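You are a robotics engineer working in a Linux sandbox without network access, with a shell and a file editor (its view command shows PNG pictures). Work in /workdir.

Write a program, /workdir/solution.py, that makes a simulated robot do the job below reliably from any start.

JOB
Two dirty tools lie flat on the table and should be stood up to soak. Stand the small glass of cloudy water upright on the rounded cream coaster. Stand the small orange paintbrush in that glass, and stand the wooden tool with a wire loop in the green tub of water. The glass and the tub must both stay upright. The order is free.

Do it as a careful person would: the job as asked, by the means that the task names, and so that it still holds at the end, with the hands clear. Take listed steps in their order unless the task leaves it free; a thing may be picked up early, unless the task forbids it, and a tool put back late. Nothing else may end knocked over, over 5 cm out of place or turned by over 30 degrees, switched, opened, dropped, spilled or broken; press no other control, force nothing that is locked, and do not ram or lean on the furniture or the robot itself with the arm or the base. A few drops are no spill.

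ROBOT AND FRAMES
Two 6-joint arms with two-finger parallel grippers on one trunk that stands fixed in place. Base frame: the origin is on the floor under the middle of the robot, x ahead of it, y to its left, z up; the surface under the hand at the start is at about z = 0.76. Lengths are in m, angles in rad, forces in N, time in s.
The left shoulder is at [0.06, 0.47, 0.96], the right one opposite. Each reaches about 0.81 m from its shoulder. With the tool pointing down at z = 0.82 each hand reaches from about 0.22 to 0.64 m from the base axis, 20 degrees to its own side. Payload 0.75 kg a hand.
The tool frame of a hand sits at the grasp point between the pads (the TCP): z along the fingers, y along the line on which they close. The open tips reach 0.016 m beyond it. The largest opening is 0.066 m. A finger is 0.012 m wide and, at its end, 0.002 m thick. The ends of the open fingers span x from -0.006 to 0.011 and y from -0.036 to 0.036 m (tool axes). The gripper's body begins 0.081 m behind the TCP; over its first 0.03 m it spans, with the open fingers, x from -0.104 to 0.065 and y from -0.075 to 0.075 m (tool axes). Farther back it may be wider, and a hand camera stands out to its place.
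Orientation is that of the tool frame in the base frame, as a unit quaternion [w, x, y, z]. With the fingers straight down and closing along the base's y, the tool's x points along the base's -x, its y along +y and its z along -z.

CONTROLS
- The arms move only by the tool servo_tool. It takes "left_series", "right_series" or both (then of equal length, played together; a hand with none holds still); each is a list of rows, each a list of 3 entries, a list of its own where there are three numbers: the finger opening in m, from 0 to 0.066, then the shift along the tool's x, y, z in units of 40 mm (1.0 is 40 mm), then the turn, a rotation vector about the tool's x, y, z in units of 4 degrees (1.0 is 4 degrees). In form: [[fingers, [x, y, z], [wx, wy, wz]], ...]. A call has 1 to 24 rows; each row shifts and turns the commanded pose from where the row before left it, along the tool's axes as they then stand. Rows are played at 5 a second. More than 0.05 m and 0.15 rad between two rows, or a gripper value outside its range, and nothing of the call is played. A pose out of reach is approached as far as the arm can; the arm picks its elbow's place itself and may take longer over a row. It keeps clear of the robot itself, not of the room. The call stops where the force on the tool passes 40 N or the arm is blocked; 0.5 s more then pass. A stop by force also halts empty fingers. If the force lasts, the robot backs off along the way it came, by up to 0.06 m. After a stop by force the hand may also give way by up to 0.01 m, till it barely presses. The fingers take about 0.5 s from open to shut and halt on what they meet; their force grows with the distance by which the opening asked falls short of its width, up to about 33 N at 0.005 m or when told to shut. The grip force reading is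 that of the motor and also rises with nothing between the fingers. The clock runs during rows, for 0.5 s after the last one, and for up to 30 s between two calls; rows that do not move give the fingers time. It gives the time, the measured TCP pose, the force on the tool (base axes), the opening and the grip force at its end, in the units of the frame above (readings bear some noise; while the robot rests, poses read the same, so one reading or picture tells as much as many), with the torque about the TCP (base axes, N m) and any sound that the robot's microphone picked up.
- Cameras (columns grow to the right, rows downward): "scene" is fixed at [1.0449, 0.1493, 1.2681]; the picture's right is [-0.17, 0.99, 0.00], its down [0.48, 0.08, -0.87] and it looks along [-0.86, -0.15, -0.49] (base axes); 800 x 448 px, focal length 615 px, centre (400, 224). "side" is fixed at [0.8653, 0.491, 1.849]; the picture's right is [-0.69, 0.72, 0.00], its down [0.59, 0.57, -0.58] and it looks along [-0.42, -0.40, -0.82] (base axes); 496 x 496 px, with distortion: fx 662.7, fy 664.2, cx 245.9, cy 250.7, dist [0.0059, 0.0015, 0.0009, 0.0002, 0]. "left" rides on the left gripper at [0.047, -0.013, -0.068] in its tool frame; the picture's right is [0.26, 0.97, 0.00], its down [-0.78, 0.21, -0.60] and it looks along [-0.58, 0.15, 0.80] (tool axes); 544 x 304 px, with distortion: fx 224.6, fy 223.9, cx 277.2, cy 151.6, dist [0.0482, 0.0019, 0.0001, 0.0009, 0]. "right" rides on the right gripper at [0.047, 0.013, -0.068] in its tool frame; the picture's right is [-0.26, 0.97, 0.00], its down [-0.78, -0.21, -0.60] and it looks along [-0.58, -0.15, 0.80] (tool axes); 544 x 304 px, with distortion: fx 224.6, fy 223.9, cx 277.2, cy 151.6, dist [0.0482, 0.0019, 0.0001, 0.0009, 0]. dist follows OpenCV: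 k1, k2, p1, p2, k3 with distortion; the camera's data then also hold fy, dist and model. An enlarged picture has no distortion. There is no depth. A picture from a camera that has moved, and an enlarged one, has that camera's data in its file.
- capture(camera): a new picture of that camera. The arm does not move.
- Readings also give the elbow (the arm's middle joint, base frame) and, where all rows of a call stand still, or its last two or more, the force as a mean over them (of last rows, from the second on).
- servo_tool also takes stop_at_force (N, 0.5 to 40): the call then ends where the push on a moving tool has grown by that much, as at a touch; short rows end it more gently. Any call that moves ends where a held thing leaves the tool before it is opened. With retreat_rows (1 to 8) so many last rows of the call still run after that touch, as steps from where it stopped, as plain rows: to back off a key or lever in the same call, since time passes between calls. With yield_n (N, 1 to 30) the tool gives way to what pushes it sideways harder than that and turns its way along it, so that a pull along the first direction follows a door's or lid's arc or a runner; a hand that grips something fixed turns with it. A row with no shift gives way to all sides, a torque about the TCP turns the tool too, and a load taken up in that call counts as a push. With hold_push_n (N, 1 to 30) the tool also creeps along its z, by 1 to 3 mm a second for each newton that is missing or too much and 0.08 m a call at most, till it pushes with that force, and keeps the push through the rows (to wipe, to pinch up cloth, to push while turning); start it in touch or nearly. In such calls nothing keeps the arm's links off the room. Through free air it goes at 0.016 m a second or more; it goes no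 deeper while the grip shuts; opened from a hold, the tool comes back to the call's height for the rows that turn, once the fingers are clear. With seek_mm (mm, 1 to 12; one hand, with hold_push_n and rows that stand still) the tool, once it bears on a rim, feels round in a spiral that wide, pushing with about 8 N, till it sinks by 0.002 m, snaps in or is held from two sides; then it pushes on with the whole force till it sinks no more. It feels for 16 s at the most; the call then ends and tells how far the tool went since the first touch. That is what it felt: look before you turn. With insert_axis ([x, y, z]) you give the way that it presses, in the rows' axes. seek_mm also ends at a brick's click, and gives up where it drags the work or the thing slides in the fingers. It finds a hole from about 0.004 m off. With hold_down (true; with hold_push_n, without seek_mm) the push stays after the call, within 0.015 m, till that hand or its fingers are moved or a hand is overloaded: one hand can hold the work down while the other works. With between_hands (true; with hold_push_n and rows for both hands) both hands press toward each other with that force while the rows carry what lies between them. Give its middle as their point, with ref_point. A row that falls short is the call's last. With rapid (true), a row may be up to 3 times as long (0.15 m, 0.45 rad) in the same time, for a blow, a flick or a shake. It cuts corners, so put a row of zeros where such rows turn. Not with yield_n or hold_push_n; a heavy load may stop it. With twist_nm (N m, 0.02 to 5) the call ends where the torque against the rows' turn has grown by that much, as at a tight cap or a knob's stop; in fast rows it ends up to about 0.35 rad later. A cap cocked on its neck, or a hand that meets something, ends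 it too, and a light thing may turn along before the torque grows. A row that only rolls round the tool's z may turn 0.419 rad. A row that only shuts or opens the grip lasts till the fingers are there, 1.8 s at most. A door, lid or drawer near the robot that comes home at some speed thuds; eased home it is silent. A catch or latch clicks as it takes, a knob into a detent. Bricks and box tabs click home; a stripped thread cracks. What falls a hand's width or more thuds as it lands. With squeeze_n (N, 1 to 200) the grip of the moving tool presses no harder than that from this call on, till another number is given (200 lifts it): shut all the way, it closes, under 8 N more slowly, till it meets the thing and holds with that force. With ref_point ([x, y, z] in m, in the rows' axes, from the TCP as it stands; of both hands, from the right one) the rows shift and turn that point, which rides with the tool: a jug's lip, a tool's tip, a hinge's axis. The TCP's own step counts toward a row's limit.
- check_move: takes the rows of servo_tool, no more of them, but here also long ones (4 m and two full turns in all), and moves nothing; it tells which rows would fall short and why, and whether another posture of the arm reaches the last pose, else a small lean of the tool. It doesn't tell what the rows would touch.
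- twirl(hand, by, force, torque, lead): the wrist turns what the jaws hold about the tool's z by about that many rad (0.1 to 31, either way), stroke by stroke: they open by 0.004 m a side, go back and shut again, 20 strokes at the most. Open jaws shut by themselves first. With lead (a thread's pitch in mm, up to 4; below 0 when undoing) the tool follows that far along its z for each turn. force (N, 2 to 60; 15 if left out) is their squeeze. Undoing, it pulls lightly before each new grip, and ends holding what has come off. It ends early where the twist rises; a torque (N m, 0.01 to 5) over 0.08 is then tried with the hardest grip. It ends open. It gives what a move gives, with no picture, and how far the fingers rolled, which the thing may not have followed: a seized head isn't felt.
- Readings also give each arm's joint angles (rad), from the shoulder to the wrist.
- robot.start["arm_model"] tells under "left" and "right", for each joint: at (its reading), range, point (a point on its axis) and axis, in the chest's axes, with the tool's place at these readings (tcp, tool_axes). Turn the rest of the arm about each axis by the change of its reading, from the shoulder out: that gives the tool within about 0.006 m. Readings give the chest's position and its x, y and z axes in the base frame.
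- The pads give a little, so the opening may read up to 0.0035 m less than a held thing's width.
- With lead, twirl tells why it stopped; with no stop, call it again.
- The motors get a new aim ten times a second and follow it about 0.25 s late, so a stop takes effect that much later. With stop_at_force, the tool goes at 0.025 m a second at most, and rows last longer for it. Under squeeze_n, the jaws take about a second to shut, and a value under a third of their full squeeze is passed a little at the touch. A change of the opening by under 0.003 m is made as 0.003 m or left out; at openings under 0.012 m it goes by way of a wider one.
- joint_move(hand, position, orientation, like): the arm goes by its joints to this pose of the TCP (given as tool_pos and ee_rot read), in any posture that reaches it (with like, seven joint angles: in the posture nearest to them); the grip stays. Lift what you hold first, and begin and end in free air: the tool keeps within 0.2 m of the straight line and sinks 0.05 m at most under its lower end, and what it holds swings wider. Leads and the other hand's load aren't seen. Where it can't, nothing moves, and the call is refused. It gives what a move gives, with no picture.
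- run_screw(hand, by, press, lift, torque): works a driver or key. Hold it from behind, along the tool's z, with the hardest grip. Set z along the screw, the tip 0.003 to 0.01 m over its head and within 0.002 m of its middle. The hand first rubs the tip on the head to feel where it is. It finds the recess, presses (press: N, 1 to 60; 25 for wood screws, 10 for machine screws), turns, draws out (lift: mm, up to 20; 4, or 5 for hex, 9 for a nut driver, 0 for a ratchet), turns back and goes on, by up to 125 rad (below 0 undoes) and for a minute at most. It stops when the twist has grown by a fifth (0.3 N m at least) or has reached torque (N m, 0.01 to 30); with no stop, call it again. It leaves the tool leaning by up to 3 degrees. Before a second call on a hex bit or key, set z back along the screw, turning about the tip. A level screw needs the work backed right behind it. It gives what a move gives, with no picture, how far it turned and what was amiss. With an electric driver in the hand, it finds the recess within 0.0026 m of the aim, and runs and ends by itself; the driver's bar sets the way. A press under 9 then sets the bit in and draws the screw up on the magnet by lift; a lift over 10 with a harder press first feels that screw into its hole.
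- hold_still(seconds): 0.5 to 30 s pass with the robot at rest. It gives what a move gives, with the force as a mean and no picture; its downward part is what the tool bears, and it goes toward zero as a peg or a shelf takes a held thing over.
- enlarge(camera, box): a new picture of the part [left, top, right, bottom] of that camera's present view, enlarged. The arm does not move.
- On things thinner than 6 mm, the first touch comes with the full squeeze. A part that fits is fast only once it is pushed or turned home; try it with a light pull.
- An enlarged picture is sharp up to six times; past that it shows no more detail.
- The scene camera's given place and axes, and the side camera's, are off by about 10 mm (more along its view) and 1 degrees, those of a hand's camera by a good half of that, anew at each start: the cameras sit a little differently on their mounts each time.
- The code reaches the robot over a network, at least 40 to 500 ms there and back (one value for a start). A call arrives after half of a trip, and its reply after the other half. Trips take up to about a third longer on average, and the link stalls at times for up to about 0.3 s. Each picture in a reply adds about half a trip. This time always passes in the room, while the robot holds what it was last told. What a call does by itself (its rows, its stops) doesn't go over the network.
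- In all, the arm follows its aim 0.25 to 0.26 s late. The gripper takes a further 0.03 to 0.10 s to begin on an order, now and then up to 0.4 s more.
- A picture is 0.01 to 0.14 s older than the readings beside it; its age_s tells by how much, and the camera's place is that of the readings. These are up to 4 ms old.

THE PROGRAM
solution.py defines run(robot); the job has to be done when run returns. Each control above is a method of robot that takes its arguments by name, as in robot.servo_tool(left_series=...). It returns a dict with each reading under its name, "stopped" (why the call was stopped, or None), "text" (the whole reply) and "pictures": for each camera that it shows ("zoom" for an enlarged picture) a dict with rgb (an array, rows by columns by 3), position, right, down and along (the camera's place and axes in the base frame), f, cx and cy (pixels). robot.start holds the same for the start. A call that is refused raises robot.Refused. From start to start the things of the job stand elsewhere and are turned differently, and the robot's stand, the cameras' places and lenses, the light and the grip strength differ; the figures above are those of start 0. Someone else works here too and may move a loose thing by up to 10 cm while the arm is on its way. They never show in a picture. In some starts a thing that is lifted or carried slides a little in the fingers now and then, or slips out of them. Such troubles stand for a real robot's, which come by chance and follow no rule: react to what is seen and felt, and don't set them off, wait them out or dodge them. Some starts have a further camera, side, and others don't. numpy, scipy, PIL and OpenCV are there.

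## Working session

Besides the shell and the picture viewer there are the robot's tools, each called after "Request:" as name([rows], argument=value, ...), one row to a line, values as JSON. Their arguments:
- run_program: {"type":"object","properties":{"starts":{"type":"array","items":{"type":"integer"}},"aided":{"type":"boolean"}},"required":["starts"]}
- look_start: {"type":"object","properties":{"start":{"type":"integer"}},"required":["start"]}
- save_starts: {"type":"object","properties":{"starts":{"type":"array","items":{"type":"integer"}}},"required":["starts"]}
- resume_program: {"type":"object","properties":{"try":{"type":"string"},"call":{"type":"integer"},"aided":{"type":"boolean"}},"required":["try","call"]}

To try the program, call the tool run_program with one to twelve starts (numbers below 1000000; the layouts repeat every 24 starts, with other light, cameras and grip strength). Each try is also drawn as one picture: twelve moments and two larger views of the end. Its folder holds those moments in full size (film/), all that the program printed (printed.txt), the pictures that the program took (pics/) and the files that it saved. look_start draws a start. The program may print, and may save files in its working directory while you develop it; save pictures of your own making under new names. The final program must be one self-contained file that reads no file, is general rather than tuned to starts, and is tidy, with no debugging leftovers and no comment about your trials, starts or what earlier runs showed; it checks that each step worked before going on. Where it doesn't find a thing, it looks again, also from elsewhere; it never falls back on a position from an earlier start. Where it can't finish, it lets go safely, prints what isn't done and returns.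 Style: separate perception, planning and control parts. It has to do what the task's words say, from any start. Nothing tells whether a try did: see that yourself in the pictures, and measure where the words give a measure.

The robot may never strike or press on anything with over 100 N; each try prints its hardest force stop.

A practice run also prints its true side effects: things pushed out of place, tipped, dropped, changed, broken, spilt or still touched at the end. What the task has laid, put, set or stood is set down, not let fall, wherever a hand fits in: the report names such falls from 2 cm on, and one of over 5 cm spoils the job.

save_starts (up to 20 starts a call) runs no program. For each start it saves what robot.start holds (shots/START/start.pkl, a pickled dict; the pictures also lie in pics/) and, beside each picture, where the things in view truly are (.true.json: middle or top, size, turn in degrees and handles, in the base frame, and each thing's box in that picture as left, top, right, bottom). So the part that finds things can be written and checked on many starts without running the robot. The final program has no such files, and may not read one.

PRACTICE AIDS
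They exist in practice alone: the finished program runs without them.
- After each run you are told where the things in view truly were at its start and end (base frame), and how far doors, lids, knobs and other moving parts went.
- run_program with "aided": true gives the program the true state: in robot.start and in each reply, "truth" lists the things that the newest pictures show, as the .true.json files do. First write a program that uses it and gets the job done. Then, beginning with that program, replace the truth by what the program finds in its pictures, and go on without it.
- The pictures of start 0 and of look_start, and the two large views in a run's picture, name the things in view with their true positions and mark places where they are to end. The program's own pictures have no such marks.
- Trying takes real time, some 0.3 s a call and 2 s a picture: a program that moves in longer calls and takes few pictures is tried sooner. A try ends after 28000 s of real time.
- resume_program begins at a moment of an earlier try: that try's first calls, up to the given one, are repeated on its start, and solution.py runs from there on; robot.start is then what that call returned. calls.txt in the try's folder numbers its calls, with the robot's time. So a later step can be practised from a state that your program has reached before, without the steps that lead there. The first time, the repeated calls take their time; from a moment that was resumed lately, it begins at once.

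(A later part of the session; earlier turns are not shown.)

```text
truly, at the end (base frame, m): small glass middle [0.307, 0.064, 0.793], turned -132.0 degrees; round clay coaster middle [0.306, 0.066, 0.764], turned 93.0 degrees; small paintbrush middle [0.073, 0.069, 0.1], turned 126.0 degrees; wire loop tool middle [0.553, 0.131, 0.813], turned 87.0 degrees; clay reclaim tub middle [0.552, 0.15, 0.793], turned 120.0 degrees; wheel head middle [0.408, 0.546, 0.841], turned -90.0 degrees; wheel speed dial middle [0.412, 0.481, 0.799], turned to 0.0 degrees (shut 0.0, open 180.0); used paper towel middle [0.335, 0.421, 0.77], its own corners [[0.29, 0.483, 0.769], [0.352, 0.345, 0.768], [0.379, 0.359, 0.771], [0.317, 0.497, 0.771]], 90% lying open; splash pan middle [0.408, 0.546, 0.827], turned -79.0 degrees; used paper towel middle [0.344, 0.397, 0.765], its own corners [[0.296, 0.427, 0.763], [0.342, 0.34, 0.765], [0.392, 0.366, 0.763], [0.347, 0.454, 0.764]], 100% lying open; cardboard box middle [0.426, 0.486, 0.801], turned -71.0 degrees; vase shaping guide middle [0.366, 0.467, 0.767], turned -90.0 degrees; bowl shaping guide middle [0.381, 0.481, 0.767], turned -90.0 degrees; mini pottery wheel middle [0.408, 0.546, 0.796], turned -79.0 degrees; clear plastic film middle [0.388, 0.201, 0.773], its own corners [[0.304, 0.271, 0.76], [0.291, 0.151, 0.76], [0.472, 0.131, 0.76], [0.486, 0.248, 0.76]], 99% lying open; clear parts tray middle [0.386, 0.195, 0.769], turned -90.0 degrees
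truly, parts that move: wheel speed dial turns from 0 (shut) to 180 (open) degrees: 0 at the start, 0 to 0 on the way, 0 at the end; wheel spindle turns from 0 (shut) to 360 (open) degrees: -0 at the start, -0 to -0 on the way, -0 at the end
Trying again: the right arm stopped: stopped in row 15 (right hand): the held thing left the tool; the commanded pose is now the measured one.
Trying again: the right arm stopped: stopped in row 15 (right hand): the held thing left the tool; the commanded pose is now the measured one.
Trying again: the left arm stopped: stopped in row 1 (left hand): the held thing left the tool; the commanded pose is now the measured one.
Not done: the paintbrush was not seen standing on or in the glass.

start 286: the program ran to its end; ended at 442 s after 439 calls; force stops 0; side effects: none; picture: runs/049_start286/film.png
truly, at the start (base frame, m): small glass middle [0.588, 0.046, 0.785], turned -90.0 degrees; round clay coaster middle [0.25, -0.044, 0.764], turned -165.0 degrees; small paintbrush middle [0.465, -0.051, 0.762], turned -22.0 degrees; wire loop tool middle [0.343, -0.116, 0.766], turned 99.0 degrees; clay reclaim tub middle [0.493, 0.099, 0.793], turned -58.0 degrees; clear plastic film middle [0.338, 0.251, 0.773], its own corners [[0.254, 0.321, 0.76], [0.241, 0.201, 0.76], [0.422, 0.181, 0.76], [0.436, 0.298, 0.76]], 99% lying open; clear parts tray middle [0.336, 0.245, 0.769], turned -90.0 degrees; instruction leaflet middle [0.327, 0.239, 0.76], its own corners [[0.238, 0.297, 0.76], [0.258, 0.159, 0.76], [0.416, 0.182, 0.76], [0.396, 0.32, 0.76]], 100% lying open; lid middle [0.622, 0.259, 0.88], turned -96.0 degrees; vitamin bottle middle [0.622, 0.259, 0.823], turned -96.0 degrees; used paper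 towel middle [0.294, 0.447, 0.765], its own corners [[0.246, 0.477, 0.763], [0.292, 0.39, 0.765], [0.342, 0.416, 0.763], [0.297, 0.504, 0.764]], 100% lying open; clay mould tube middle [0.471, 0.445, 0.784], turned -90.0 degrees
truly, at the end (base frame, m): small glass middle [0.252, -0.044, 0.793], turned -150.0 degrees; round clay coaster middle [0.25, -0.044, 0.764], turned -164.0 degrees; small paintbrush middle [0.242, -0.041, 0.81], turned -21.0 degrees; wire loop tool middle [0.484, 0.081, 0.813], turned 74.0 degrees; clay reclaim tub middle [0.493, 0.099, 0.793], turned -58.0 degrees; wheel head middle [0.358, 0.596, 0.841], turned -90.0 degrees; wheel speed dial middle [0.362, 0.531, 0.799], turned to 0.0 degrees (shut 0.0, open 180.0); used paper towel middle [0.294, 0.447, 0.765], its own corners [[0.246, 0.477, 0.763], [0.292, 0.39, 0.765], [0.342, 0.416, 0.763], [0.297, 0.504, 0.764]], 100% lying open; used paper towel middle [0.285, 0.471, 0.77], its own corners [[0.24, 0.533, 0.769], [0.302, 0.395, 0.768], [0.329, 0.409, 0.771], [0.267, 0.547, 0.771]], 90% lying open; cardboard box middle [0.376, 0.536, 0.801], turned -71.0 degrees; clear plastic film middle [0.338, 0.251, 0.773], its own corners [[0.254, 0.321, 0.76], [0.241, 0.201, 0.76], [0.422, 0.181, 0.76], [0.436, 0.298, 0.76]], 99% lying open; splash pan middle [0.358, 0.596, 0.827], turned -79.0 degrees; clay mould tube middle [0.471, 0.445, 0.784], turned -90.0 degrees; vase shaping guide middle [0.316, 0.517, 0.767], turned -90.0 degrees; clear parts tray middle [0.336, 0.245, 0.769], turned -90.0 degrees; bowl shaping guide middle [0.331, 0.531, 0.767], turned -90.0 degrees
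truly, parts that move: wheel speed dial turns from 0 (shut) to 180 (open) degrees: 0 at the start, 0 to 0 on the way, 0 at the end; tea light carton lid turns from 0 (shut) to 170 (open) degrees: -0 at the start, -0 to -0 on the way, -0 at the end
Trying again: the paintbrush is not where it was.

start 287: the program ran to its end; ended at 636 s after 578 calls; force stops 0; side effects: none; picture: runs/049_start287/film.png
truly, at the start (base frame, m): small glass middle [0.544, 0.0, 0.785], turned -138.0 degrees; round clay coaster middle [0.31, 0.074, 0.764], turned 47.0 degrees; small paintbrush middle [0.586, -0.164, 0.762], turned 99.0 degrees; wire loop tool middle [0.326, -0.159, 0.766], turned -174.0 degrees; clay reclaim tub middle [0.586, 0.095, 0.793], turned 8.0 degrees; clear plastic film middle [0.388, 0.201, 0.773], its own corners [[0.304, 0.271, 0.76], [0.291, 0.151, 0.76], [0.472, 0.131, 0.76], [0.486, 0.248, 0.76]], 99% lying open; clear parts tray middle [0.386, 0.195, 0.769], turned -90.0 degrees; instruction leaflet middle [0.377, 0.189, 0.76], its own corners [[0.288, 0.247, 0.76], [0.308, 0.109, 0.76], [0.466, 0.132, 0.76], [0.446, 0.27, 0.76]], 100% lying open; used paper towel middle [0.344, 0.397, 0.765], its own corners [[0.296, 0.428, 0.763], [0.341, 0.34, 0.765], [0.392, 0.366, 0.763], [0.347, 0.454, 0.764]], 100% lying open; lid middle [0.672, 0.209, 0.88], turned -96.0 degrees; used paper towel middle [0.334, 0.421, 0.77], its own corners [[0.289, 0.483, 0.769], [0.352, 0.345, 0.768], [0.379, 0.359, 0.771], [0.316, 0.497, 0.771]], 90% lying open; vitamin bottle middle [0.672, 0.209, 0.823], turned -96.0 degrees; wheel speed dial middle [0.412, 0.481, 0.799], turned to 0.0 degrees (shut 0.0, open 180.0); vase shaping guide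 middle [0.366, 0.467, 0.767], turned -90.0 degrees; cardboard box middle [0.426, 0.486, 0.801], turned -71.0 degrees
truly, at the end (base frame, m): small glass middle [0.311, 0.073, 0.793], turned -153.0 degrees; round clay coaster middle [0.31, 0.074, 0.764], turned 47.0 degrees; small paintbrush middle [0.305, 0.081, 0.81], turned -58.0 degrees; wire loop tool middle [0.608, 0.09, 0.815], turned 157.0 degrees; clay reclaim tub middle [0.586, 0.095, 0.793], turned 8.0 degrees; wheel head middle [0.408, 0.546, 0.841], turned -90.0 degrees; wheel speed dial middle [0.412, 0.481, 0.799], turned to 0.0 degrees (shut 0.0, open 180.0); used paper towel middle [0.334, 0.421, 0.77], its own corners [[0.289, 0.483, 0.769], [0.352, 0.345, 0.768], [0.379, 0.359, 0.771], [0.316, 0.497, 0.771]], 90% lying open; used paper towel middle [0.344, 0.397, 0.765], its own corners [[0.296, 0.428, 0.763], [0.341, 0.34, 0.765], [0.392, 0.366, 0.763], [0.347, 0.454, 0.764]], 100% lying open; splash pan middle [0.408, 0.546, 0.827], turned -79.0 degrees; cardboard box middle [0.426, 0.486, 0.801], turned -71.0 degrees; vase shaping guide middle [0.366, 0.467, 0.767], turned -90.0 degrees; bowl shaping guide middle [0.381, 0.482, 0.767], turned -90.0 degrees; mini pottery wheel middle [0.408, 0.546, 0.796], turned -79.0 degrees; smeared foil scrap middle [0.291, 0.529, 0.764], its own corners [[0.269, 0.557, 0.763], [0.275, 0.497, 0.763], [0.313, 0.501, 0.763], [0.307, 0.561, 0.763]], 100% lying open; clay comb middle [0.34, 0.544, 0.764], turned -90.0 degrees
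truly, parts that move: wheel speed dial turns from 0 (shut) to 180 (open) degrees: 0 at the start, 0 to 0 on the way, 0 at the end; wheel spindle turns from 0 (shut) to 360 (open) degrees: -0 at the start, -0 to -0 on the way, -0 at the end
Trying again: the right arm stopped: stopped in row 23 (right hand): the held thing left the tool; the commanded pose is now the measured one.
Trying again: the left arm stopped: stopped in row 2 (left hand): the held thing left the tool; the commanded pose is now the measured one.
Trying again: the left arm stopped: stopped in row 9 (left hand): the held thing left the tool; the commanded pose is now the measured one.

start 288: the program ran to its end; ended at 471 s after 412 calls; force stops 0; side effects: none; picture: runs/049_start288/film.png
truly, at the start (base frame, m): small glass middle [0.574, -0.072, 0.785], turned -102.0 degrees; round clay coaster middle [0.3, -0.037, 0.764], turned 163.0 degrees; small paintbrush middle [0.458, -0.107, 0.762], turned 39.0 degrees; wire loop tool middle [0.341, -0.2, 0.766], turned -19.0 degrees; clay reclaim tub middle [0.551, 0.215, 0.793], turned 170.0 degrees; clear plastic film middle [0.388, 0.201, 0.773], its own corners [[0.304, 0.271, 0.76], [0.291, 0.151, 0.76], [0.472, 0.131, 0.76], [0.486, 0.248, 0.76]], 99% lying open; clear parts tray middle [0.386, 0.195, 0.769], turned -90.0 degrees; instruction leaflet middle [0.377, 0.189, 0.76], its own corners [[0.288, 0.247, 0.76], [0.308, 0.109, 0.76], [0.466, 0.132, 0.76], [0.446, 0.27, 0.76]], 100% lying open; lid middle [0.672, 0.209, 0.88], turned -96.0 degrees; used paper towel middle [0.344, 0.397, 0.765], its own corners [[0.296, 0.427, 0.763], [0.342, 0.34, 0.765], [0.392, 0.366, 0.763], [0.347, 0.454, 0.764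]], 100% lying open; vitamin bottle middle [0.672, 0.209, 0.823], turned -96.0 degrees; used paper towel middle [0.335, 0.421, 0.77], its own corners [[0.29, 0.483, 0.769], [0.352, 0.345, 0.768], [0.379, 0.359, 0.771], [0.317, 0.497, 0.771]], 90% lying open
truly, at the end (base frame, m): small glass middle [0.302, -0.038, 0.793], turned -132.0 degrees; round clay coaster middle [0.3, -0.037, 0.764], turned 163.0 degrees; small paintbrush middle [0.297, -0.029, 0.81], turned -69.0 degrees; wire loop tool middle [0.542, 0.196, 0.814], turned 62.0 degrees; clay reclaim tub middle [0.551, 0.215, 0.793], turned 170.0 degrees; wheel head middle [0.408, 0.546, 0.841], turned -90.0 degrees; wheel speed dial middle [0.412, 0.481, 0.799], turned to 0.0 degrees (shut 0.0, open 180.0); wheel spindle middle [0.408, 0.546, 0.832], turned to -0.0 degrees (shut 0.0, open 360.0); used paper towel middle [0.335, 0.421, 0.77], its own corners [[0.29, 0.483, 0.769], [0.352, 0.345, 0.768], [0.379, 0.359, 0.771], [0.317, 0.497, 0.771]], 90% lying open; used paper towel middle [0.344, 0.397, 0.765], its own corners [[0.296, 0.427, 0.763], [0.342, 0.34, 0.765], [0.392, 0.366, 0.763], [0.347, 0.454, 0.764]], 100% lying open; splash pan middle [0.408, 0.546, 0.827], turned -79.0 degrees; cardboard box middle [0.426, 0.486, 0.801], turned -71.0 degrees; vase shaping guide middle [0.366, 0.467, 0.767], turned -90.0 degrees; bowl shaping guide middle [0.381, 0.481, 0.767], turned -90.0 degrees; mini pottery wheel middle [0.408, 0.546, 0.796], turned -79.0 degrees; smeared foil scrap middle [0.291, 0.529, 0.764], its own corners [[0.269, 0.557, 0.763], [0.275, 0.497, 0.763], [0.313, 0.501, 0.763], [0.307, 0.561, 0.763]], 100% lying open
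truly, parts that move: wheel speed dial turns from 0 (shut) to 180 (open) degrees: 0 at the start, 0 to 0 on the way, 0 at the end; wheel spindle turns from 0 (shut) to 360 (open) degrees: -0 at the start, -0 to -0 on the way, -0 at the end
Trying again: the wire loop tool cannot be taken as planned where it now is.

start 289: the program ran to its end; ended at 307 s after 309 calls; force stops 0; side effects: none; picture: runs/049_start289/film.png
truly, at the start (base frame, m): small glass middle [0.444, -0.017, 0.785], turned -85.0 degrees; round clay coaster middle [0.293, 0.039, 0.764], turned -94.0 degrees; small paintbrush middle [0.446, -0.124, 0.762], turned 72.0 degrees; wire loop tool middle [0.306, -0.051, 0.766], turned -179.0 degrees; clay reclaim tub middle [0.544, 0.066, 0.793], turned 164.0 degrees; clear plastic film middle [0.388, 0.201, 0.773], its own corners [[0.304, 0.271, 0.76], [0.291, 0.151, 0.76], [0.472, 0.131, 0.76], [0.486, 0.248, 0.76]], 99% lying open; clear parts tray middle [0.386, 0.195, 0.769], turned -90.0 degrees; instruction leaflet middle [0.377, 0.189, 0.76], its own corners [[0.288, 0.247, 0.76], [0.308, 0.109, 0.76], [0.466, 0.132, 0.76], [0.446, 0.27, 0.76]], 100% lying open; used paper towel middle [0.344, 0.397, 0.765], its own corners [[0.296, 0.427, 0.763], [0.342, 0.34, 0.765], [0.392, 0.366, 0.763], [0.347, 0.454, 0.764]], 100% lying open; used paper towel middle [0.335, 0.421, 0.77], its own corners [[0.29, 0.483, 0.769], [0.352, 0.345, 0.768], [0.379, 0.359, 0.771], [0.317, 0.497, 0.771]], 90% lying open; lid middle [0.672, 0.209, 0.88], turned -96.0 degrees; vase shaping guide middle [0.366, 0.467, 0.767], turned -90.0 degrees; wheel speed dial middle [0.412, 0.481, 0.799], turned to 0.0 degrees (shut 0.0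, open 180.0); vitamin bottle middle [0.672, 0.209, 0.823], turned -96.0 degrees; cardboard box middle [0.426, 0.486, 0.801], turned -71.0 degrees; bowl shaping guide middle [0.381, 0.481, 0.767], turned -90.0 degrees
truly, at the end (base frame, m): small glass middle [0.295, 0.042, 0.793], turned -85.0 degrees; round clay coaster middle [0.293, 0.039, 0.764], turned -94.0 degrees; small paintbrush middle [0.289, 0.05, 0.81], turned -46.0 degrees; wire loop tool middle [0.563, 0.067, 0.813], turned 179.0 degrees; clay reclaim tub middle [0.544, 0.066, 0.793], turned 164.0 degrees; wheel head middle [0.408, 0.546, 0.841], turned -90.0 degrees; wheel spindle middle [0.408, 0.546, 0.832], turned to -0.0 degrees (shut 0.0, open 360.0); wheel speed dial middle [0.412, 0.481, 0.799], turned to 0.0 degrees (shut 0.0, open 180.0); used paper towel middle [0.335, 0.421, 0.77], its own corners [[0.29, 0.483, 0.769], [0.352, 0.345, 0.768], [0.379, 0.359, 0.771], [0.317, 0.497, 0.771]], 90% lying open; splash pan middle [0.408, 0.546, 0.827], turned -79.0 degrees; used paper towel middle [0.344, 0.397, 0.765], its own corners [[0.296, 0.427, 0.763], [0.342, 0.34, 0.765], [0.392, 0.366, 0.763], [0.347, 0.454, 0.764]], 100% lying open; cardboard box middle [0.426, 0.486, 0.801], turned -71.0 degrees; vase shaping guide middle [0.366, 0.467, 0.767], turned -90.0 degrees; bowl shaping guide middle [0.381, 0.481, 0.767], turned -90.0 degrees; mini pottery wheel middle [0.408, 0.546, 0.796], turned -79.0 degrees; smeared foil scrap middle [0.291, 0.529, 0.764], its own corners [[0.269, 0.557, 0.763], [0.275, 0.497, 0.763], [0.313, 0.501, 0.763], [0.307, 0.561, 0.763]], 100% lying open
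truly, parts that move: wheel speed dial turns from 0 (shut) to 180 (open) degrees: 0 at the start, 0 to 0 on the way, 0 at the end; wheel spindle turns from 0 (shut) to 360 (open) degrees: -0 at the start, -0 to -0 on the way, -0 at the end

start 290: the program ran to its end; ended at 535 s after 448 calls; force stops 0; side effects: none; picture: runs/049_start290/film.png
truly, at the start (base frame, m): small glass middle [0.353, -0.03, 0.785], turned -176.0 degrees; round clay coaster middle [0.384, 0.115, 0.764], turned 74.0 degrees; small paintbrush middle [0.47, -0.054, 0.762], turned -160.0 degrees; wire loop tool middle [0.321, -0.136, 0.766], turned 44.0 degrees; clay reclaim tub middle [0.565, 0.049, 0.793], turned -130.0 degrees; clear plastic film middle [0.338, 0.251, 0.773], its own corners [[0.254, 0.321, 0.76], [0.241, 0.201, 0.76], [0.422, 0.181, 0.76], [0.436, 0.298, 0.76]], 99% lying open; clear parts tray middle [0.336, 0.245, 0.769], turned -90.0 degrees; instruction leaflet middle [0.327, 0.239, 0.76], its own corners [[0.238, 0.297, 0.76], [0.258, 0.159, 0.76], [0.416, 0.182, 0.76], [0.396, 0.32, 0.76]], 100% lying open; lid middle [0.622, 0.259, 0.88], turned -96.0 degrees; vitamin bottle middle [0.622, 0.259, 0.823], turned -96.0 degrees; clay mould tube middle [0.471, 0.445, 0.784], turned -90.0 degrees; used paper towel middle [0.294, 0.447, 0.765], its own corners [[0.246, 0.477, 0.763], [0.292, 0.39, 0.765], [0.342, 0.416, 0.763], [0.297, 0.504, 0.764]], 100% lying open; used paper towel middle [0.285, 0.471, 0.77], its own corners [[0.24, 0.533, 0.769], [0.302, 0.395, 0.768], [0.329, 0.409, 0.771], [0.267, 0.547, 0.771]], 90% lying open; clay press middle [0.488, 0.471, 0.788], turned -71.0 degrees; sticky note pad middle [0.701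, 0.26, 0.784], turned -95.0 degrees; torn foil strip middle [0.544, 0.512, 0.832], turned -90.0 degrees
truly, at the end (base frame, m): small glass middle [0.385, 0.112, 0.793], turned -176.0 degrees; round clay coaster middle [0.384, 0.115, 0.764], turned 74.0 degrees; small paintbrush middle [0.394, 0.116, 0.81], turned -159.0 degrees; wire loop tool middle [0.577, 0.032, 0.814], turned 122.0 degrees; clay reclaim tub middle [0.565, 0.049, 0.793], turned -130.0 degrees; wheel speed dial middle [0.362, 0.531, 0.799], turned to 0.0 degrees (shut 0.0, open 180.0); wheel head middle [0.358, 0.596, 0.841], turned -90.0 degrees; used paper towel middle [0.294, 0.447, 0.765], its own corners [[0.246, 0.477, 0.763], [0.292, 0.39, 0.765], [0.342, 0.416, 0.763], [0.297, 0.504, 0.764]], 100% lying open; used paper towel middle [0.285, 0.471, 0.77], its own corners [[0.24, 0.533, 0.769], [0.302, 0.395, 0.768], [0.329, 0.409, 0.771], [0.267, 0.547, 0.771]], 90% lying open; cardboard box middle [0.376, 0.536, 0.801], turned -71.0 degrees; clear plastic film middle [0.338, 0.251, 0.773], its own corners [[0.254, 0.321, 0.76], [0.241, 0.201, 0.76], [0.422, 0.181, 0.76], [0.436, 0.298, 0.76]], 99% lying open; clay mould tube middle [0.471, 0.445, 0.784], turned -90.0 degrees; splash pan middle [0.358, 0.596, 0.827], turned -79.0 degrees; vase shaping guide middle [0.316, 0.517, 0.767], turned -90.0 degrees; clear parts tray middle [0.336, 0.245, 0.769], turned -90.0 degrees; bowl shaping guide middle [0.331, 0.531, 0.767], turned -90.0 degrees
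truly, parts that move: wheel speed dial turns from 0 (shut) to 180 (open) degrees: 0 at the start, 0 to 0 on the way, 0 at the end; tea light carton lid turns from 0 (shut) to 170 (open) degrees: -0 at the start, -0 to -0 on the way, -0 at the end

start 291: the program ran to its end; ended at 388 s after 333 calls; force stops 0; side effects: none; picture: runs/049_start291/film.png
truly, at the start (base frame, m): small glass middle [0.482, -0.057, 0.785], turned -53.0 degrees; round clay coaster middle [0.34, 0.113, 0.764], turned 82.0 degrees; small paintbrush middle [0.389, 0.011, 0.762], turned 90.0 degrees; wire loop tool middle [0.303, -0.042, 0.766], turned 31.0 degrees; clay reclaim tub middle [0.565, 0.13, 0.793], turned 137.0 degrees; clear plastic film middle [0.338, 0.251, 0.773], its own corners [[0.254, 0.321, 0.76], [0.241, 0.201, 0.76], [0.422, 0.181, 0.76], [0.436, 0.298, 0.76]], 99% lying open; clear parts tray middle [0.336, 0.245, 0.769], turned -90.0 degrees; instruction leaflet middle [0.327, 0.239, 0.76], its own corners [[0.238, 0.297, 0.76], [0.258, 0.159, 0.76], [0.416, 0.182, 0.76], [0.396, 0.32, 0.76]], 100% lying open; lid middle [0.622, 0.259, 0.88], turned -96.0 degrees; vitamin bottle middle [0.622, 0.259, 0.823], turned -96.0 degrees; clay mould tube middle [0.471, 0.445, 0.784], turned -90.0 degrees; used paper towel middle [0.294, 0.447, 0.765], its own corners [[0.246, 0.477, 0.763], [0.292, 0.39, 0.765], [0.342, 0.416, 0.763], [0.297, 0.504, 0.764]], 100% lying open; used paper towel middle [0.285, 0.471, 0.77], its own corners [[0.24, 0.533, 0.769], [0.302, 0.395, 0.768], [0.329, 0.409, 0.771], [0.267, 0.547, 0.771]], 90% lying open; clay press middle [0.488, 0.471, 0.788], turned -71.0 degrees; wheel speed dial middle [0.362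, 0.531, 0.799], turned to 0.0 degrees (shut 0.0, open 180.0); torn foil strip middle [0.544, 0.512, 0.832], turned -90.0 degrees
truly, at the end (base frame, m): small glass middle [0.342, 0.112, 0.793], turned -69.0 degrees; round clay coaster middle [0.34, 0.113, 0.764], turned 82.0 degrees; small paintbrush middle [0.342, 0.123, 0.81], turned -94.0 degrees; wire loop tool middle [0.545, 0.126, 0.813], turned 17.0 degrees; clay reclaim tub middle [0.564, 0.13, 0.793], turned 137.0 degrees; wheel speed dial middle [0.362, 0.531, 0.799], turned to 0.0 degrees (shut 0.0, open 180.0); wheel head middle [0.358, 0.596, 0.841], turned -90.0 degrees; used paper towel middle [0.294, 0.447, 0.765], its own corners [[0.246, 0.477, 0.763], [0.292, 0.39, 0.765], [0.342, 0.416, 0.763], [0.297, 0.504, 0.764]], 100% lying open; used paper towel middle [0.285, 0.471, 0.77], its own corners [[0.24, 0.533, 0.769], [0.302, 0.395, 0.768], [0.329, 0.409, 0.771], [0.267, 0.547, 0.771]], 90% lying open; cardboard box middle [0.376, 0.536, 0.801], turned -71.0 degrees; splash pan middle [0.358, 0.596, 0.827], turned -79.0 degrees; clear plastic film middle [0.338, 0.251, 0.773], its own corners [[0.254, 0.321, 0.76], [0.241, 0.201, 0.76], [0.422, 0.181, 0.76], [0.436, 0.298, 0.76]], 99% lying open; clay mould tube middle [0.471, 0.445, 0.784], turned -90.0 degrees; vase shaping guide middle [0.316, 0.517, 0.767], turned -90.0 degrees; clear parts tray middle [0.336, 0.245, 0.769], turned -90.0 degrees; bowl shaping guide middle [0.331, 0.531, 0.767], turned -90.0 degrees
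truly, parts that move: wheel speed dial turns from 0 (shut) to 180 (open) degrees: 0 at the start, 0 to 0 on the way, 0 at the end; tea light carton lid turns from 0 (shut) to 170 (open) degrees: -0 at the start, -0 to -0 on the way, -0 at the end

start 292: the program ran to its end; ended at 573 s after 383 calls; force stops 0; side effects: none; picture: runs/049_start292/film.png
truly, at the start (base frame, m): small glass middle [0.507, -0.033, 0.785], turned 37.0 degrees; round clay coaster middle [0.283, 0.115, 0.764], turned -163.0 degrees; small paintbrush middle [0.399, -0.163, 0.762], turned -57.0 degrees; wire loop tool middle [0.296, -0.121, 0.766], turned 49.0 degrees; clay reclaim tub middle [0.554, 0.142, 0.793], turned 179.0 degrees; clear plastic film middle [0.338, 0.251, 0.773], its own corners [[0.254, 0.321, 0.76], [0.241, 0.201, 0.76], [0.422, 0.181, 0.76], [0.436, 0.298, 0.76]], 99% lying open; clear parts tray middle [0.336, 0.245, 0.769], turned -90.0 degrees; instruction leaflet middle [0.327, 0.239, 0.76], its own corners [[0.238, 0.297, 0.76], [0.258, 0.159, 0.76], [0.416, 0.182, 0.76], [0.396, 0.32, 0.76]], 100% lying open; lid middle [0.622, 0.259, 0.88], turned -96.0 degrees; vitamin bottle middle [0.622, 0.259, 0.823], turned -96.0 degrees; used paper towel middle [0.294, 0.447, 0.765], its own corners [[0.246, 0.477, 0.763], [0.292, 0.39, 0.765], [0.342, 0.416, 0.763], [0.297, 0.504, 0.764]], 100% lying open; used paper towel middle [0.285, 0.471, 0.77], its own corners [[0.24, 0.533, 0.769], [0.302, 0.395, 0.768], [0.329, 0.409, 0.771], [0.267, 0.547, 0.771]], 90% lying open
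truly, at the end (base frame, m): small glass middle [0.284, 0.116, 0.793], turned 67.0 degrees; round clay coaster middle [0.283, 0.115, 0.764], turned -163.0 degrees; small paintbrush middle [0.281, 0.125, 0.81], turned -77.0 degrees; wire loop tool middle [0.555, 0.122, 0.814], turned 94.0 degrees; clay reclaim tub middle [0.554, 0.142, 0.793], turned 179.0 degrees; wheel speed dial middle [0.362, 0.531, 0.799], turned to 0.0 degrees (shut 0.0, open 180.0); wheel head middle [0.358, 0.596, 0.841], turned -90.0 degrees; used paper towel middle [0.294, 0.447, 0.765], its own corners [[0.246, 0.477, 0.763], [0.292, 0.39, 0.765], [0.342, 0.416, 0.763], [0.297, 0.504, 0.764]], 100% lying open; used paper towel middle [0.285, 0.471, 0.77], its own corners [[0.24, 0.533, 0.769], [0.302, 0.395, 0.768], [0.329, 0.409, 0.771], [0.267, 0.547, 0.771]], 90% lying open; wheel spindle middle [0.358, 0.596, 0.832], turned to -0.0 degrees (shut 0.0, open 360.0); cardboard box middle [0.376, 0.536, 0.801], turned -71.0 degrees; splash pan middle [0.358, 0.596, 0.827], turned -79.0 degrees; clear plastic film middle [0.338, 0.251, 0.773], its own corners [[0.254, 0.321, 0.76], [0.241, 0.201, 0.76], [0.422, 0.181, 0.76], [0.436, 0.298, 0.76]], 99% lying open; vase shaping guide middle [0.316, 0.517, 0.767], turned -90.0 degrees; clear parts tray middle [0.336, 0.245, 0.769], turned -90.0 degrees; bowl shaping guide middle [0.331, 0.531, 0.767], turned -90.0 degrees
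truly, parts that move: wheel speed dial turns from 0 (shut) to 180 (open) degrees: 0 at the start, 0 to 0 on the way, 0 at the end; wheel spindle turns from 0 (shut) to 360 (open) degrees: -0 at the start, -0 to -0 on the way, -0 at the end

start 293: the program ran to its end; ended at 556 s after 387 calls; force stops 0; side effects: none; picture: runs/049_start293/film.png
truly, at the start (base frame, m): small glass middle [0.387, -0.063, 0.785], turned -17.0 degrees; round clay coaster middle [0.292, 0.111, 0.764], turned 13.0 degrees; small paintbrush middle [0.488, -0.05, 0.762], turned -151.0 degrees; wire loop tool middle [0.25, -0.137, 0.766], turned 96.0 degrees; clay reclaim tub middle [0.42, 0.097, 0.793], turned 113.0 degrees; clear plastic film middle [0.338, 0.251, 0.773], its own corners [[0.254, 0.321, 0.76], [0.241, 0.201, 0.76], [0.422, 0.181, 0.76], [0.436, 0.298, 0.76]], 99% lying open; clear parts tray middle [0.336, 0.245, 0.769], turned -90.0 degrees; instruction leaflet middle [0.327, 0.239, 0.76], its own corners [[0.238, 0.297, 0.76], [0.258, 0.159, 0.76], [0.416, 0.182, 0.76], [0.396, 0.32, 0.76]], 100% lying open; lid middle [0.622, 0.259, 0.88], turned -96.0 degrees; vitamin bottle middle [0.622, 0.259, 0.823], turned -96.0 degrees; used paper towel middle [0.294, 0.447, 0.765], its own corners [[0.246, 0.477, 0.763], [0.292, 0.39, 0.765], [0.342, 0.416, 0.763], [0.297, 0.504, 0.764]], 100% lying open; used paper towel middle [0.285, 0.471, 0.77], its own corners [[0.24, 0.533, 0.769], [0.302, 0.395, 0.768], [0.329, 0.409, 0.771], [0.267, 0.547, 0.771]], 90% lying open
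truly, at the end (base frame, m): small glass middle [0.292, 0.111, 0.793], turned -17.0 degrees; round clay coaster middle [0.292, 0.111, 0.764], turned 13.0 degrees; small paintbrush middle [0.3, 0.117, 0.81], turned -158.0 degrees; wire loop tool middle [0.437, 0.108, 0.814], turned -148.0 degrees; clay reclaim tub middle [0.42, 0.097, 0.793], turned 113.0 degrees; used paper towel middle [0.294, 0.447, 0.765], its own corners [[0.246, 0.477, 0.763], [0.292, 0.39, 0.765], [0.342, 0.416, 0.763], [0.297, 0.504, 0.764]], 100% lying open; wheel speed dial middle [0.362, 0.531, 0.799], turned to 0.0 degrees (shut 0.0, open 180.0); wheel head middle [0.358, 0.596, 0.841], turned -90.0 degrees; used paper towel middle [0.285, 0.471, 0.77], its own corners [[0.24, 0.533, 0.769], [0.302, 0.395, 0.768], [0.329, 0.409, 0.771], [0.267, 0.547, 0.771]], 90% lying open; cardboard box middle [0.376, 0.536, 0.801], turned -71.0 degrees; clear plastic film middle [0.338, 0.251, 0.773], its own corners [[0.254, 0.321, 0.76], [0.241, 0.201, 0.76], [0.422, 0.181, 0.76], [0.436, 0.298, 0.76]], 99% lying open; splash pan middle [0.358, 0.596, 0.827], turned -79.0 degrees; vase shaping guide middle [0.316, 0.517, 0.767], turned -90.0 degrees; clear parts tray middle [0.336, 0.245, 0.769], turned -90.0 degrees; bowl shaping guide middle [0.331, 0.531, 0.767], turned -90.0 degrees; instruction leaflet middle [0.327, 0.239, 0.76], its own corners [[0.238, 0.297, 0.76], [0.258, 0.159, 0.76], [0.416, 0.182, 0.76], [0.396, 0.32, 0.76]], 100% lying open
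truly, parts that move: wheel speed dial turns from 0 (shut) to 180 (open) degrees: 0 at the start, 0 to 0 on the way, 0 at the end; wheel spindle turns from 0 (shut) to 360 (open) degrees: -0 at the start, -0 to -0 on the way, -0 at the end
```

View /workdir/runs/049_start282/film.png

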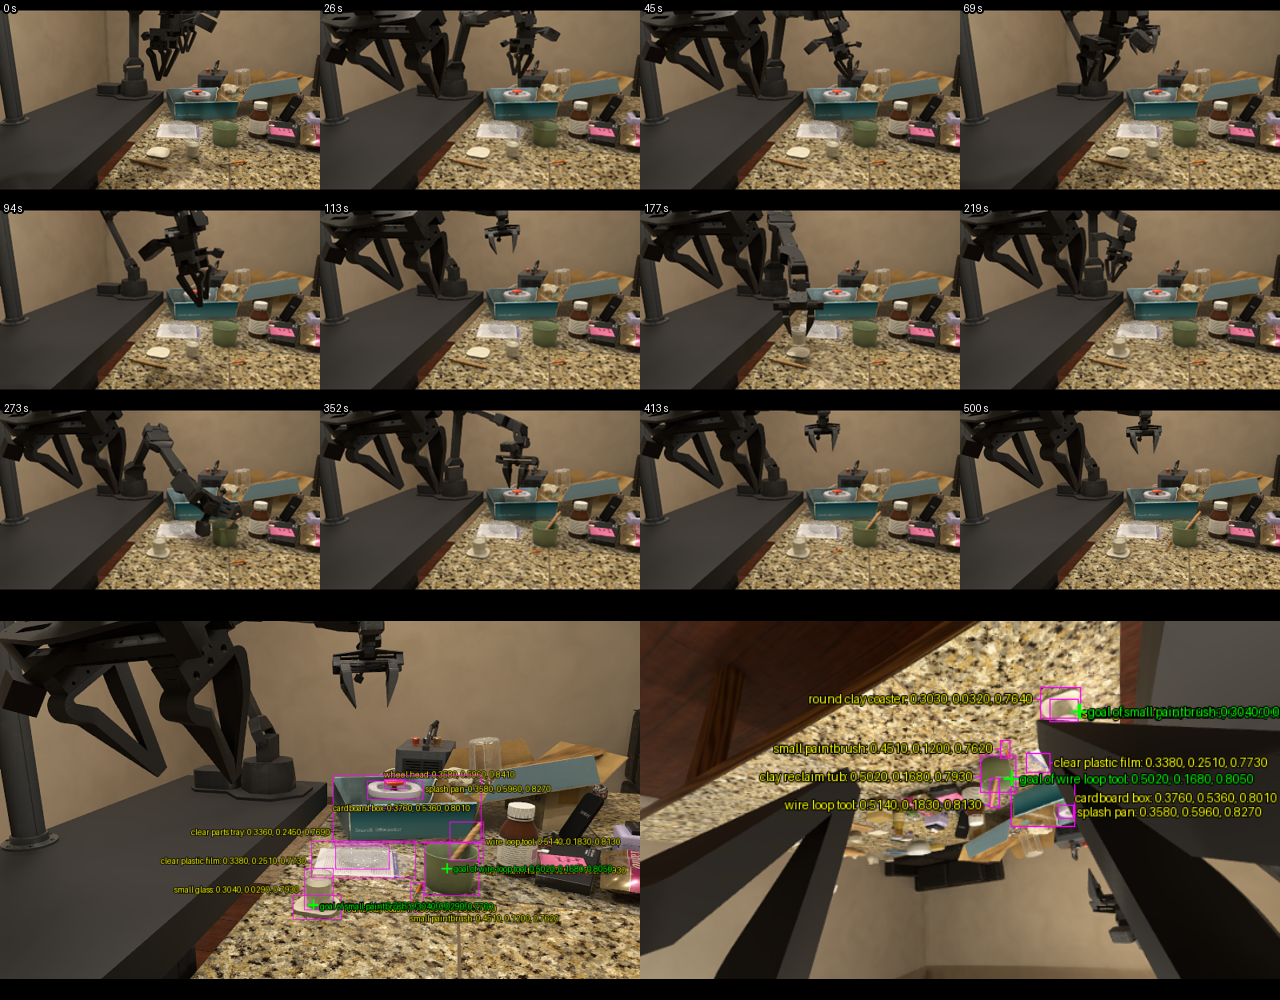

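View /workdir/runs/049_start285/film.png

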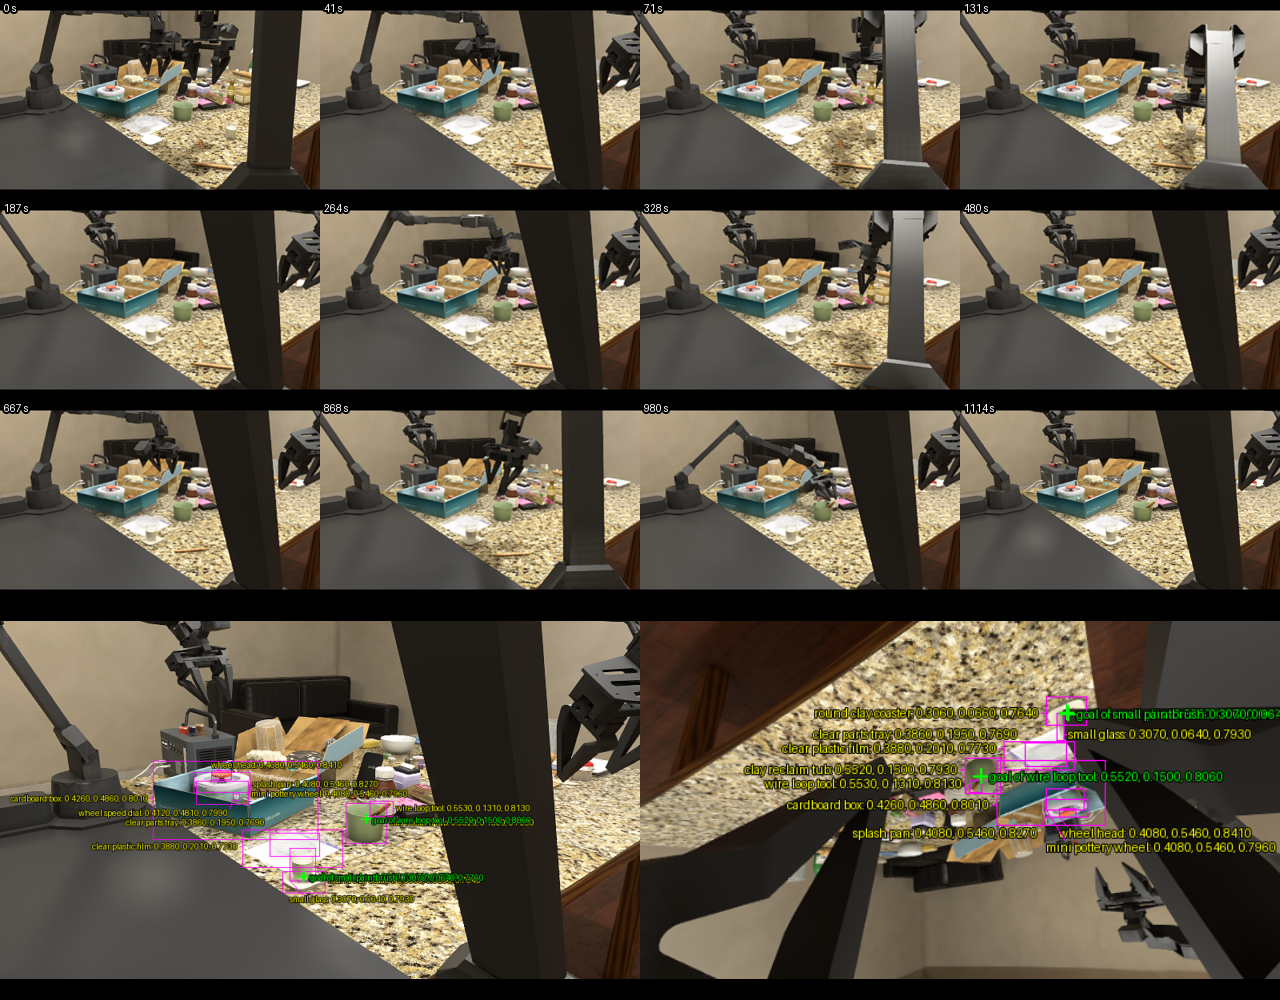

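```bash
cd /workdir/dev; cat replay.py; cat r4.py | head -40
```

```text
from lib import *
import json,sys
def ik(K,pose):
    axes=pose[:3,:3]; x,y,z=pose[:3,3]-K.hand*axes[:,2]-K.shoulder
    bend=np.arccos(np.clip((x*x+y*y+z*z-K.upper**2-K.fore**2)/(2*K.upper*K.fore),-1,1)); lift=np.arctan2(np.hypot(x,y),z)-np.arctan2(K.fore*np.sin(bend),K.upper+K.fore*np.cos(bend)); t=np.arctan2(y,x)
    r=(about(2,t)@about(1,lift+bend)).T@axes
    return np.array([K.sense*t,lift-K.crook,bend+K.crook,K.sense*np.arctan2(r[1,2],r[0,2]),np.arccos(np.clip(r[2,2],-1,1)),K.sense*np.arctan2(r[2,1],-r[2,0])])
class FakeRobot:
    def __init__(s,d): s.start=d
def replay(run):
    """batches: list of (first call, time, [looks]); a look is a list of views"""
    d,_=load(int(run.split('start')[1])); rig=Rig(FakeRobot(d)); root=f'/workdir/runs/{run}/'
    calls=[l.split() for l in open(root+'calls.txt')]; pics=iter(sorted(glob.glob(root+'pics/*_zoom.json'),key=lambda p:int(os.path.basename(p).split('_')[0])))
    batches=[]; prev=None
    for c in calls:
        if c[-1]=='enlarge':
            if prev!='enlarge': batches.append((int(c[0]),float(c[1]),[]))
            p=next(pics); t=json.load(open(p)); t['path']=p[:-4]+'png'; g=batches[-1][2]
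            if g and np.linalg.norm(np.subtract(g[-1][-1]['position'],t['position']))<0.004: g[-1].append(t)
            else: g.append([t])
        prev=c[-1]
    home={s:rig.kinematics[s].joints(HOMES[s])[0] for s in SIDES}; out=[]; last={s:np.array(d['pictures'][s]['position']) for s in SIDES}
    for n,tm,groups in batches:
        joints=dict(home); cams=[]
        for g in groups:
            told=told_pose(g[-1]); cam=[c for c in rig.lenses if c not in SIDES and np.linalg.norm(told[:3,3]-rig.lenses[c]['position'])<0.003]
            if not cam:
                o=[]
                for s in SIDES:
                    tool=told@np.linalg.inv(rig.mounts[s]); q=ik(rig.kinematics[s],tool); K=rig.kinematics[s]
                    o.append((abs(tool[2,1])+np.maximum(np.maximum(K.limits[:,0]-q,q-K.limits[:,1]),0).sum()+10*np.linalg.norm(K.pose(q)[:3,3]-tool[:3,3])+0.3*np.linalg.norm(told[:3,3]-last[s]),s,q))
                if len(out)>=15 and cams and cams[-1]=='right': o=[o[0]]
                if len(out)<15: o=[o[0 if len(out)<8 else 1]]
                _,s,q=min(o,key=lambda a:a[0]); joints[s]=q; cam=[s]; last[s]=told[:3,3]
            cams.append(cam[0])
        looks=[]; order=list(rig.lenses)
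        for cam,g in zip(cams,groups):
            if not looks or order.index(cam)<=order.index(looks[-1][-1][0]): looks.append([])
            looks[-1].append((cam,g,joints))
        out.append((n,tm,looks))
    return rig,out
def mkviews(rig,look,place=True,openings=None):
    vs=[]
    for cam,g,joints in look:
        tiles=[dict(t,rgb=cv2.imread(t['path'])[...,::-1]) for t in g]
        v=View(cam,tiles,1.0,joints,openings or dict(left=0.066,right=0.066)); rig.calibration.place(v)
        c=v.pose[:3,3]; ray=v.pose[:3,:3]@np.linalg.solve(v.lens,[v.image.shape[1]/2,v.image.shape[0]/2,1.]); v.detail=v.lens[0,0]/np.clip((0.78-c[2])/min(ray[2],-0.1),0.08,1.5); vs.append(v)
    return vs
def start_scene(run):
    rig,B=replay(run); f=f'/workdir/runs/{run}/cal.npy'
    views=sum((mkviews(rig,l) for b in B[:15] for l in b[2]),[])
    for v in views: v.detail=v.lens[0,0]; set_detail(v,TABLE)
    if os.path.exists(f): rig.calibration.values=np.load(f); [rig.calibration.place(v) for v in views]
    else: print(rig.calibration.fit(views)); np.save(f,rig.calibration.values)
    return rig,B,views
if __name__=='__main__':
    rig,B,views=start_scene(sys.argv[1]); S=Scene(views)
    for k,t in S.things.items(): print(k.name,t.middle.round(3))
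    for i,(n,tm,looks) in enumerate(B[15:],15): print(i,n,tm,[''.join(c[0][:2]+str(len(c[1])) for c in l) for l in looks])
from replay import *
rig,B,views=start_scene(sys.argv[1])
for i,(n,tm,looks) in enumerate(B[15:],15):
    out=[]
    for l in looks[-2:]:
        A=np.eye(3)*1e-6; y=np.zeros(3)
        for cam,g,j in l:
            P=rig.calibration.camera_pose(cam,told_pose(g[-1]),j); r=np.mean([[(w/2-t['cx'])/t['f'],(h/2-t['cy'])/t['f'],1] for t in g for h,w in [cv2.imread(t['path']).shape[:2]]],0)
            r=unit(P[:3,:3]@r); M=np.eye(3)-np.outer(r,r); A+=M; y+=M@P[:3,3]
        if len(l)>2: out.append(str(np.linalg.solve(A,y).round(3)))
    for s in SIDES:
        q=looks[0][0][2][s]; p=rig.calibration.tool_pose(s,q)
        if np.linalg.norm(p[:3,3]-HOMES[s][:3])>0.06:
            az=np.arctan2(-p[0,1],p[1,1]); out.append(s+fmt(np.r_[p[:3,3],az,np.arctan2(p[:3,2]@heading(az),-p[2,2])]))
    if len(looks)>1 or len(looks[0])>2: print(i,n,tm,len(looks),*out)
```

Request:
save_starts(starts=[282,285])

```text
shots/282: start.pkl, pics/000_scene.true.json, pics/000_right.true.json, pics/000_left.true.json, pics/000_side.true.json
shots/285: start.pkl, pics/000_scene.true.json, pics/000_right.true.json, pics/000_left.true.json, pics/000_side.true.json
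```

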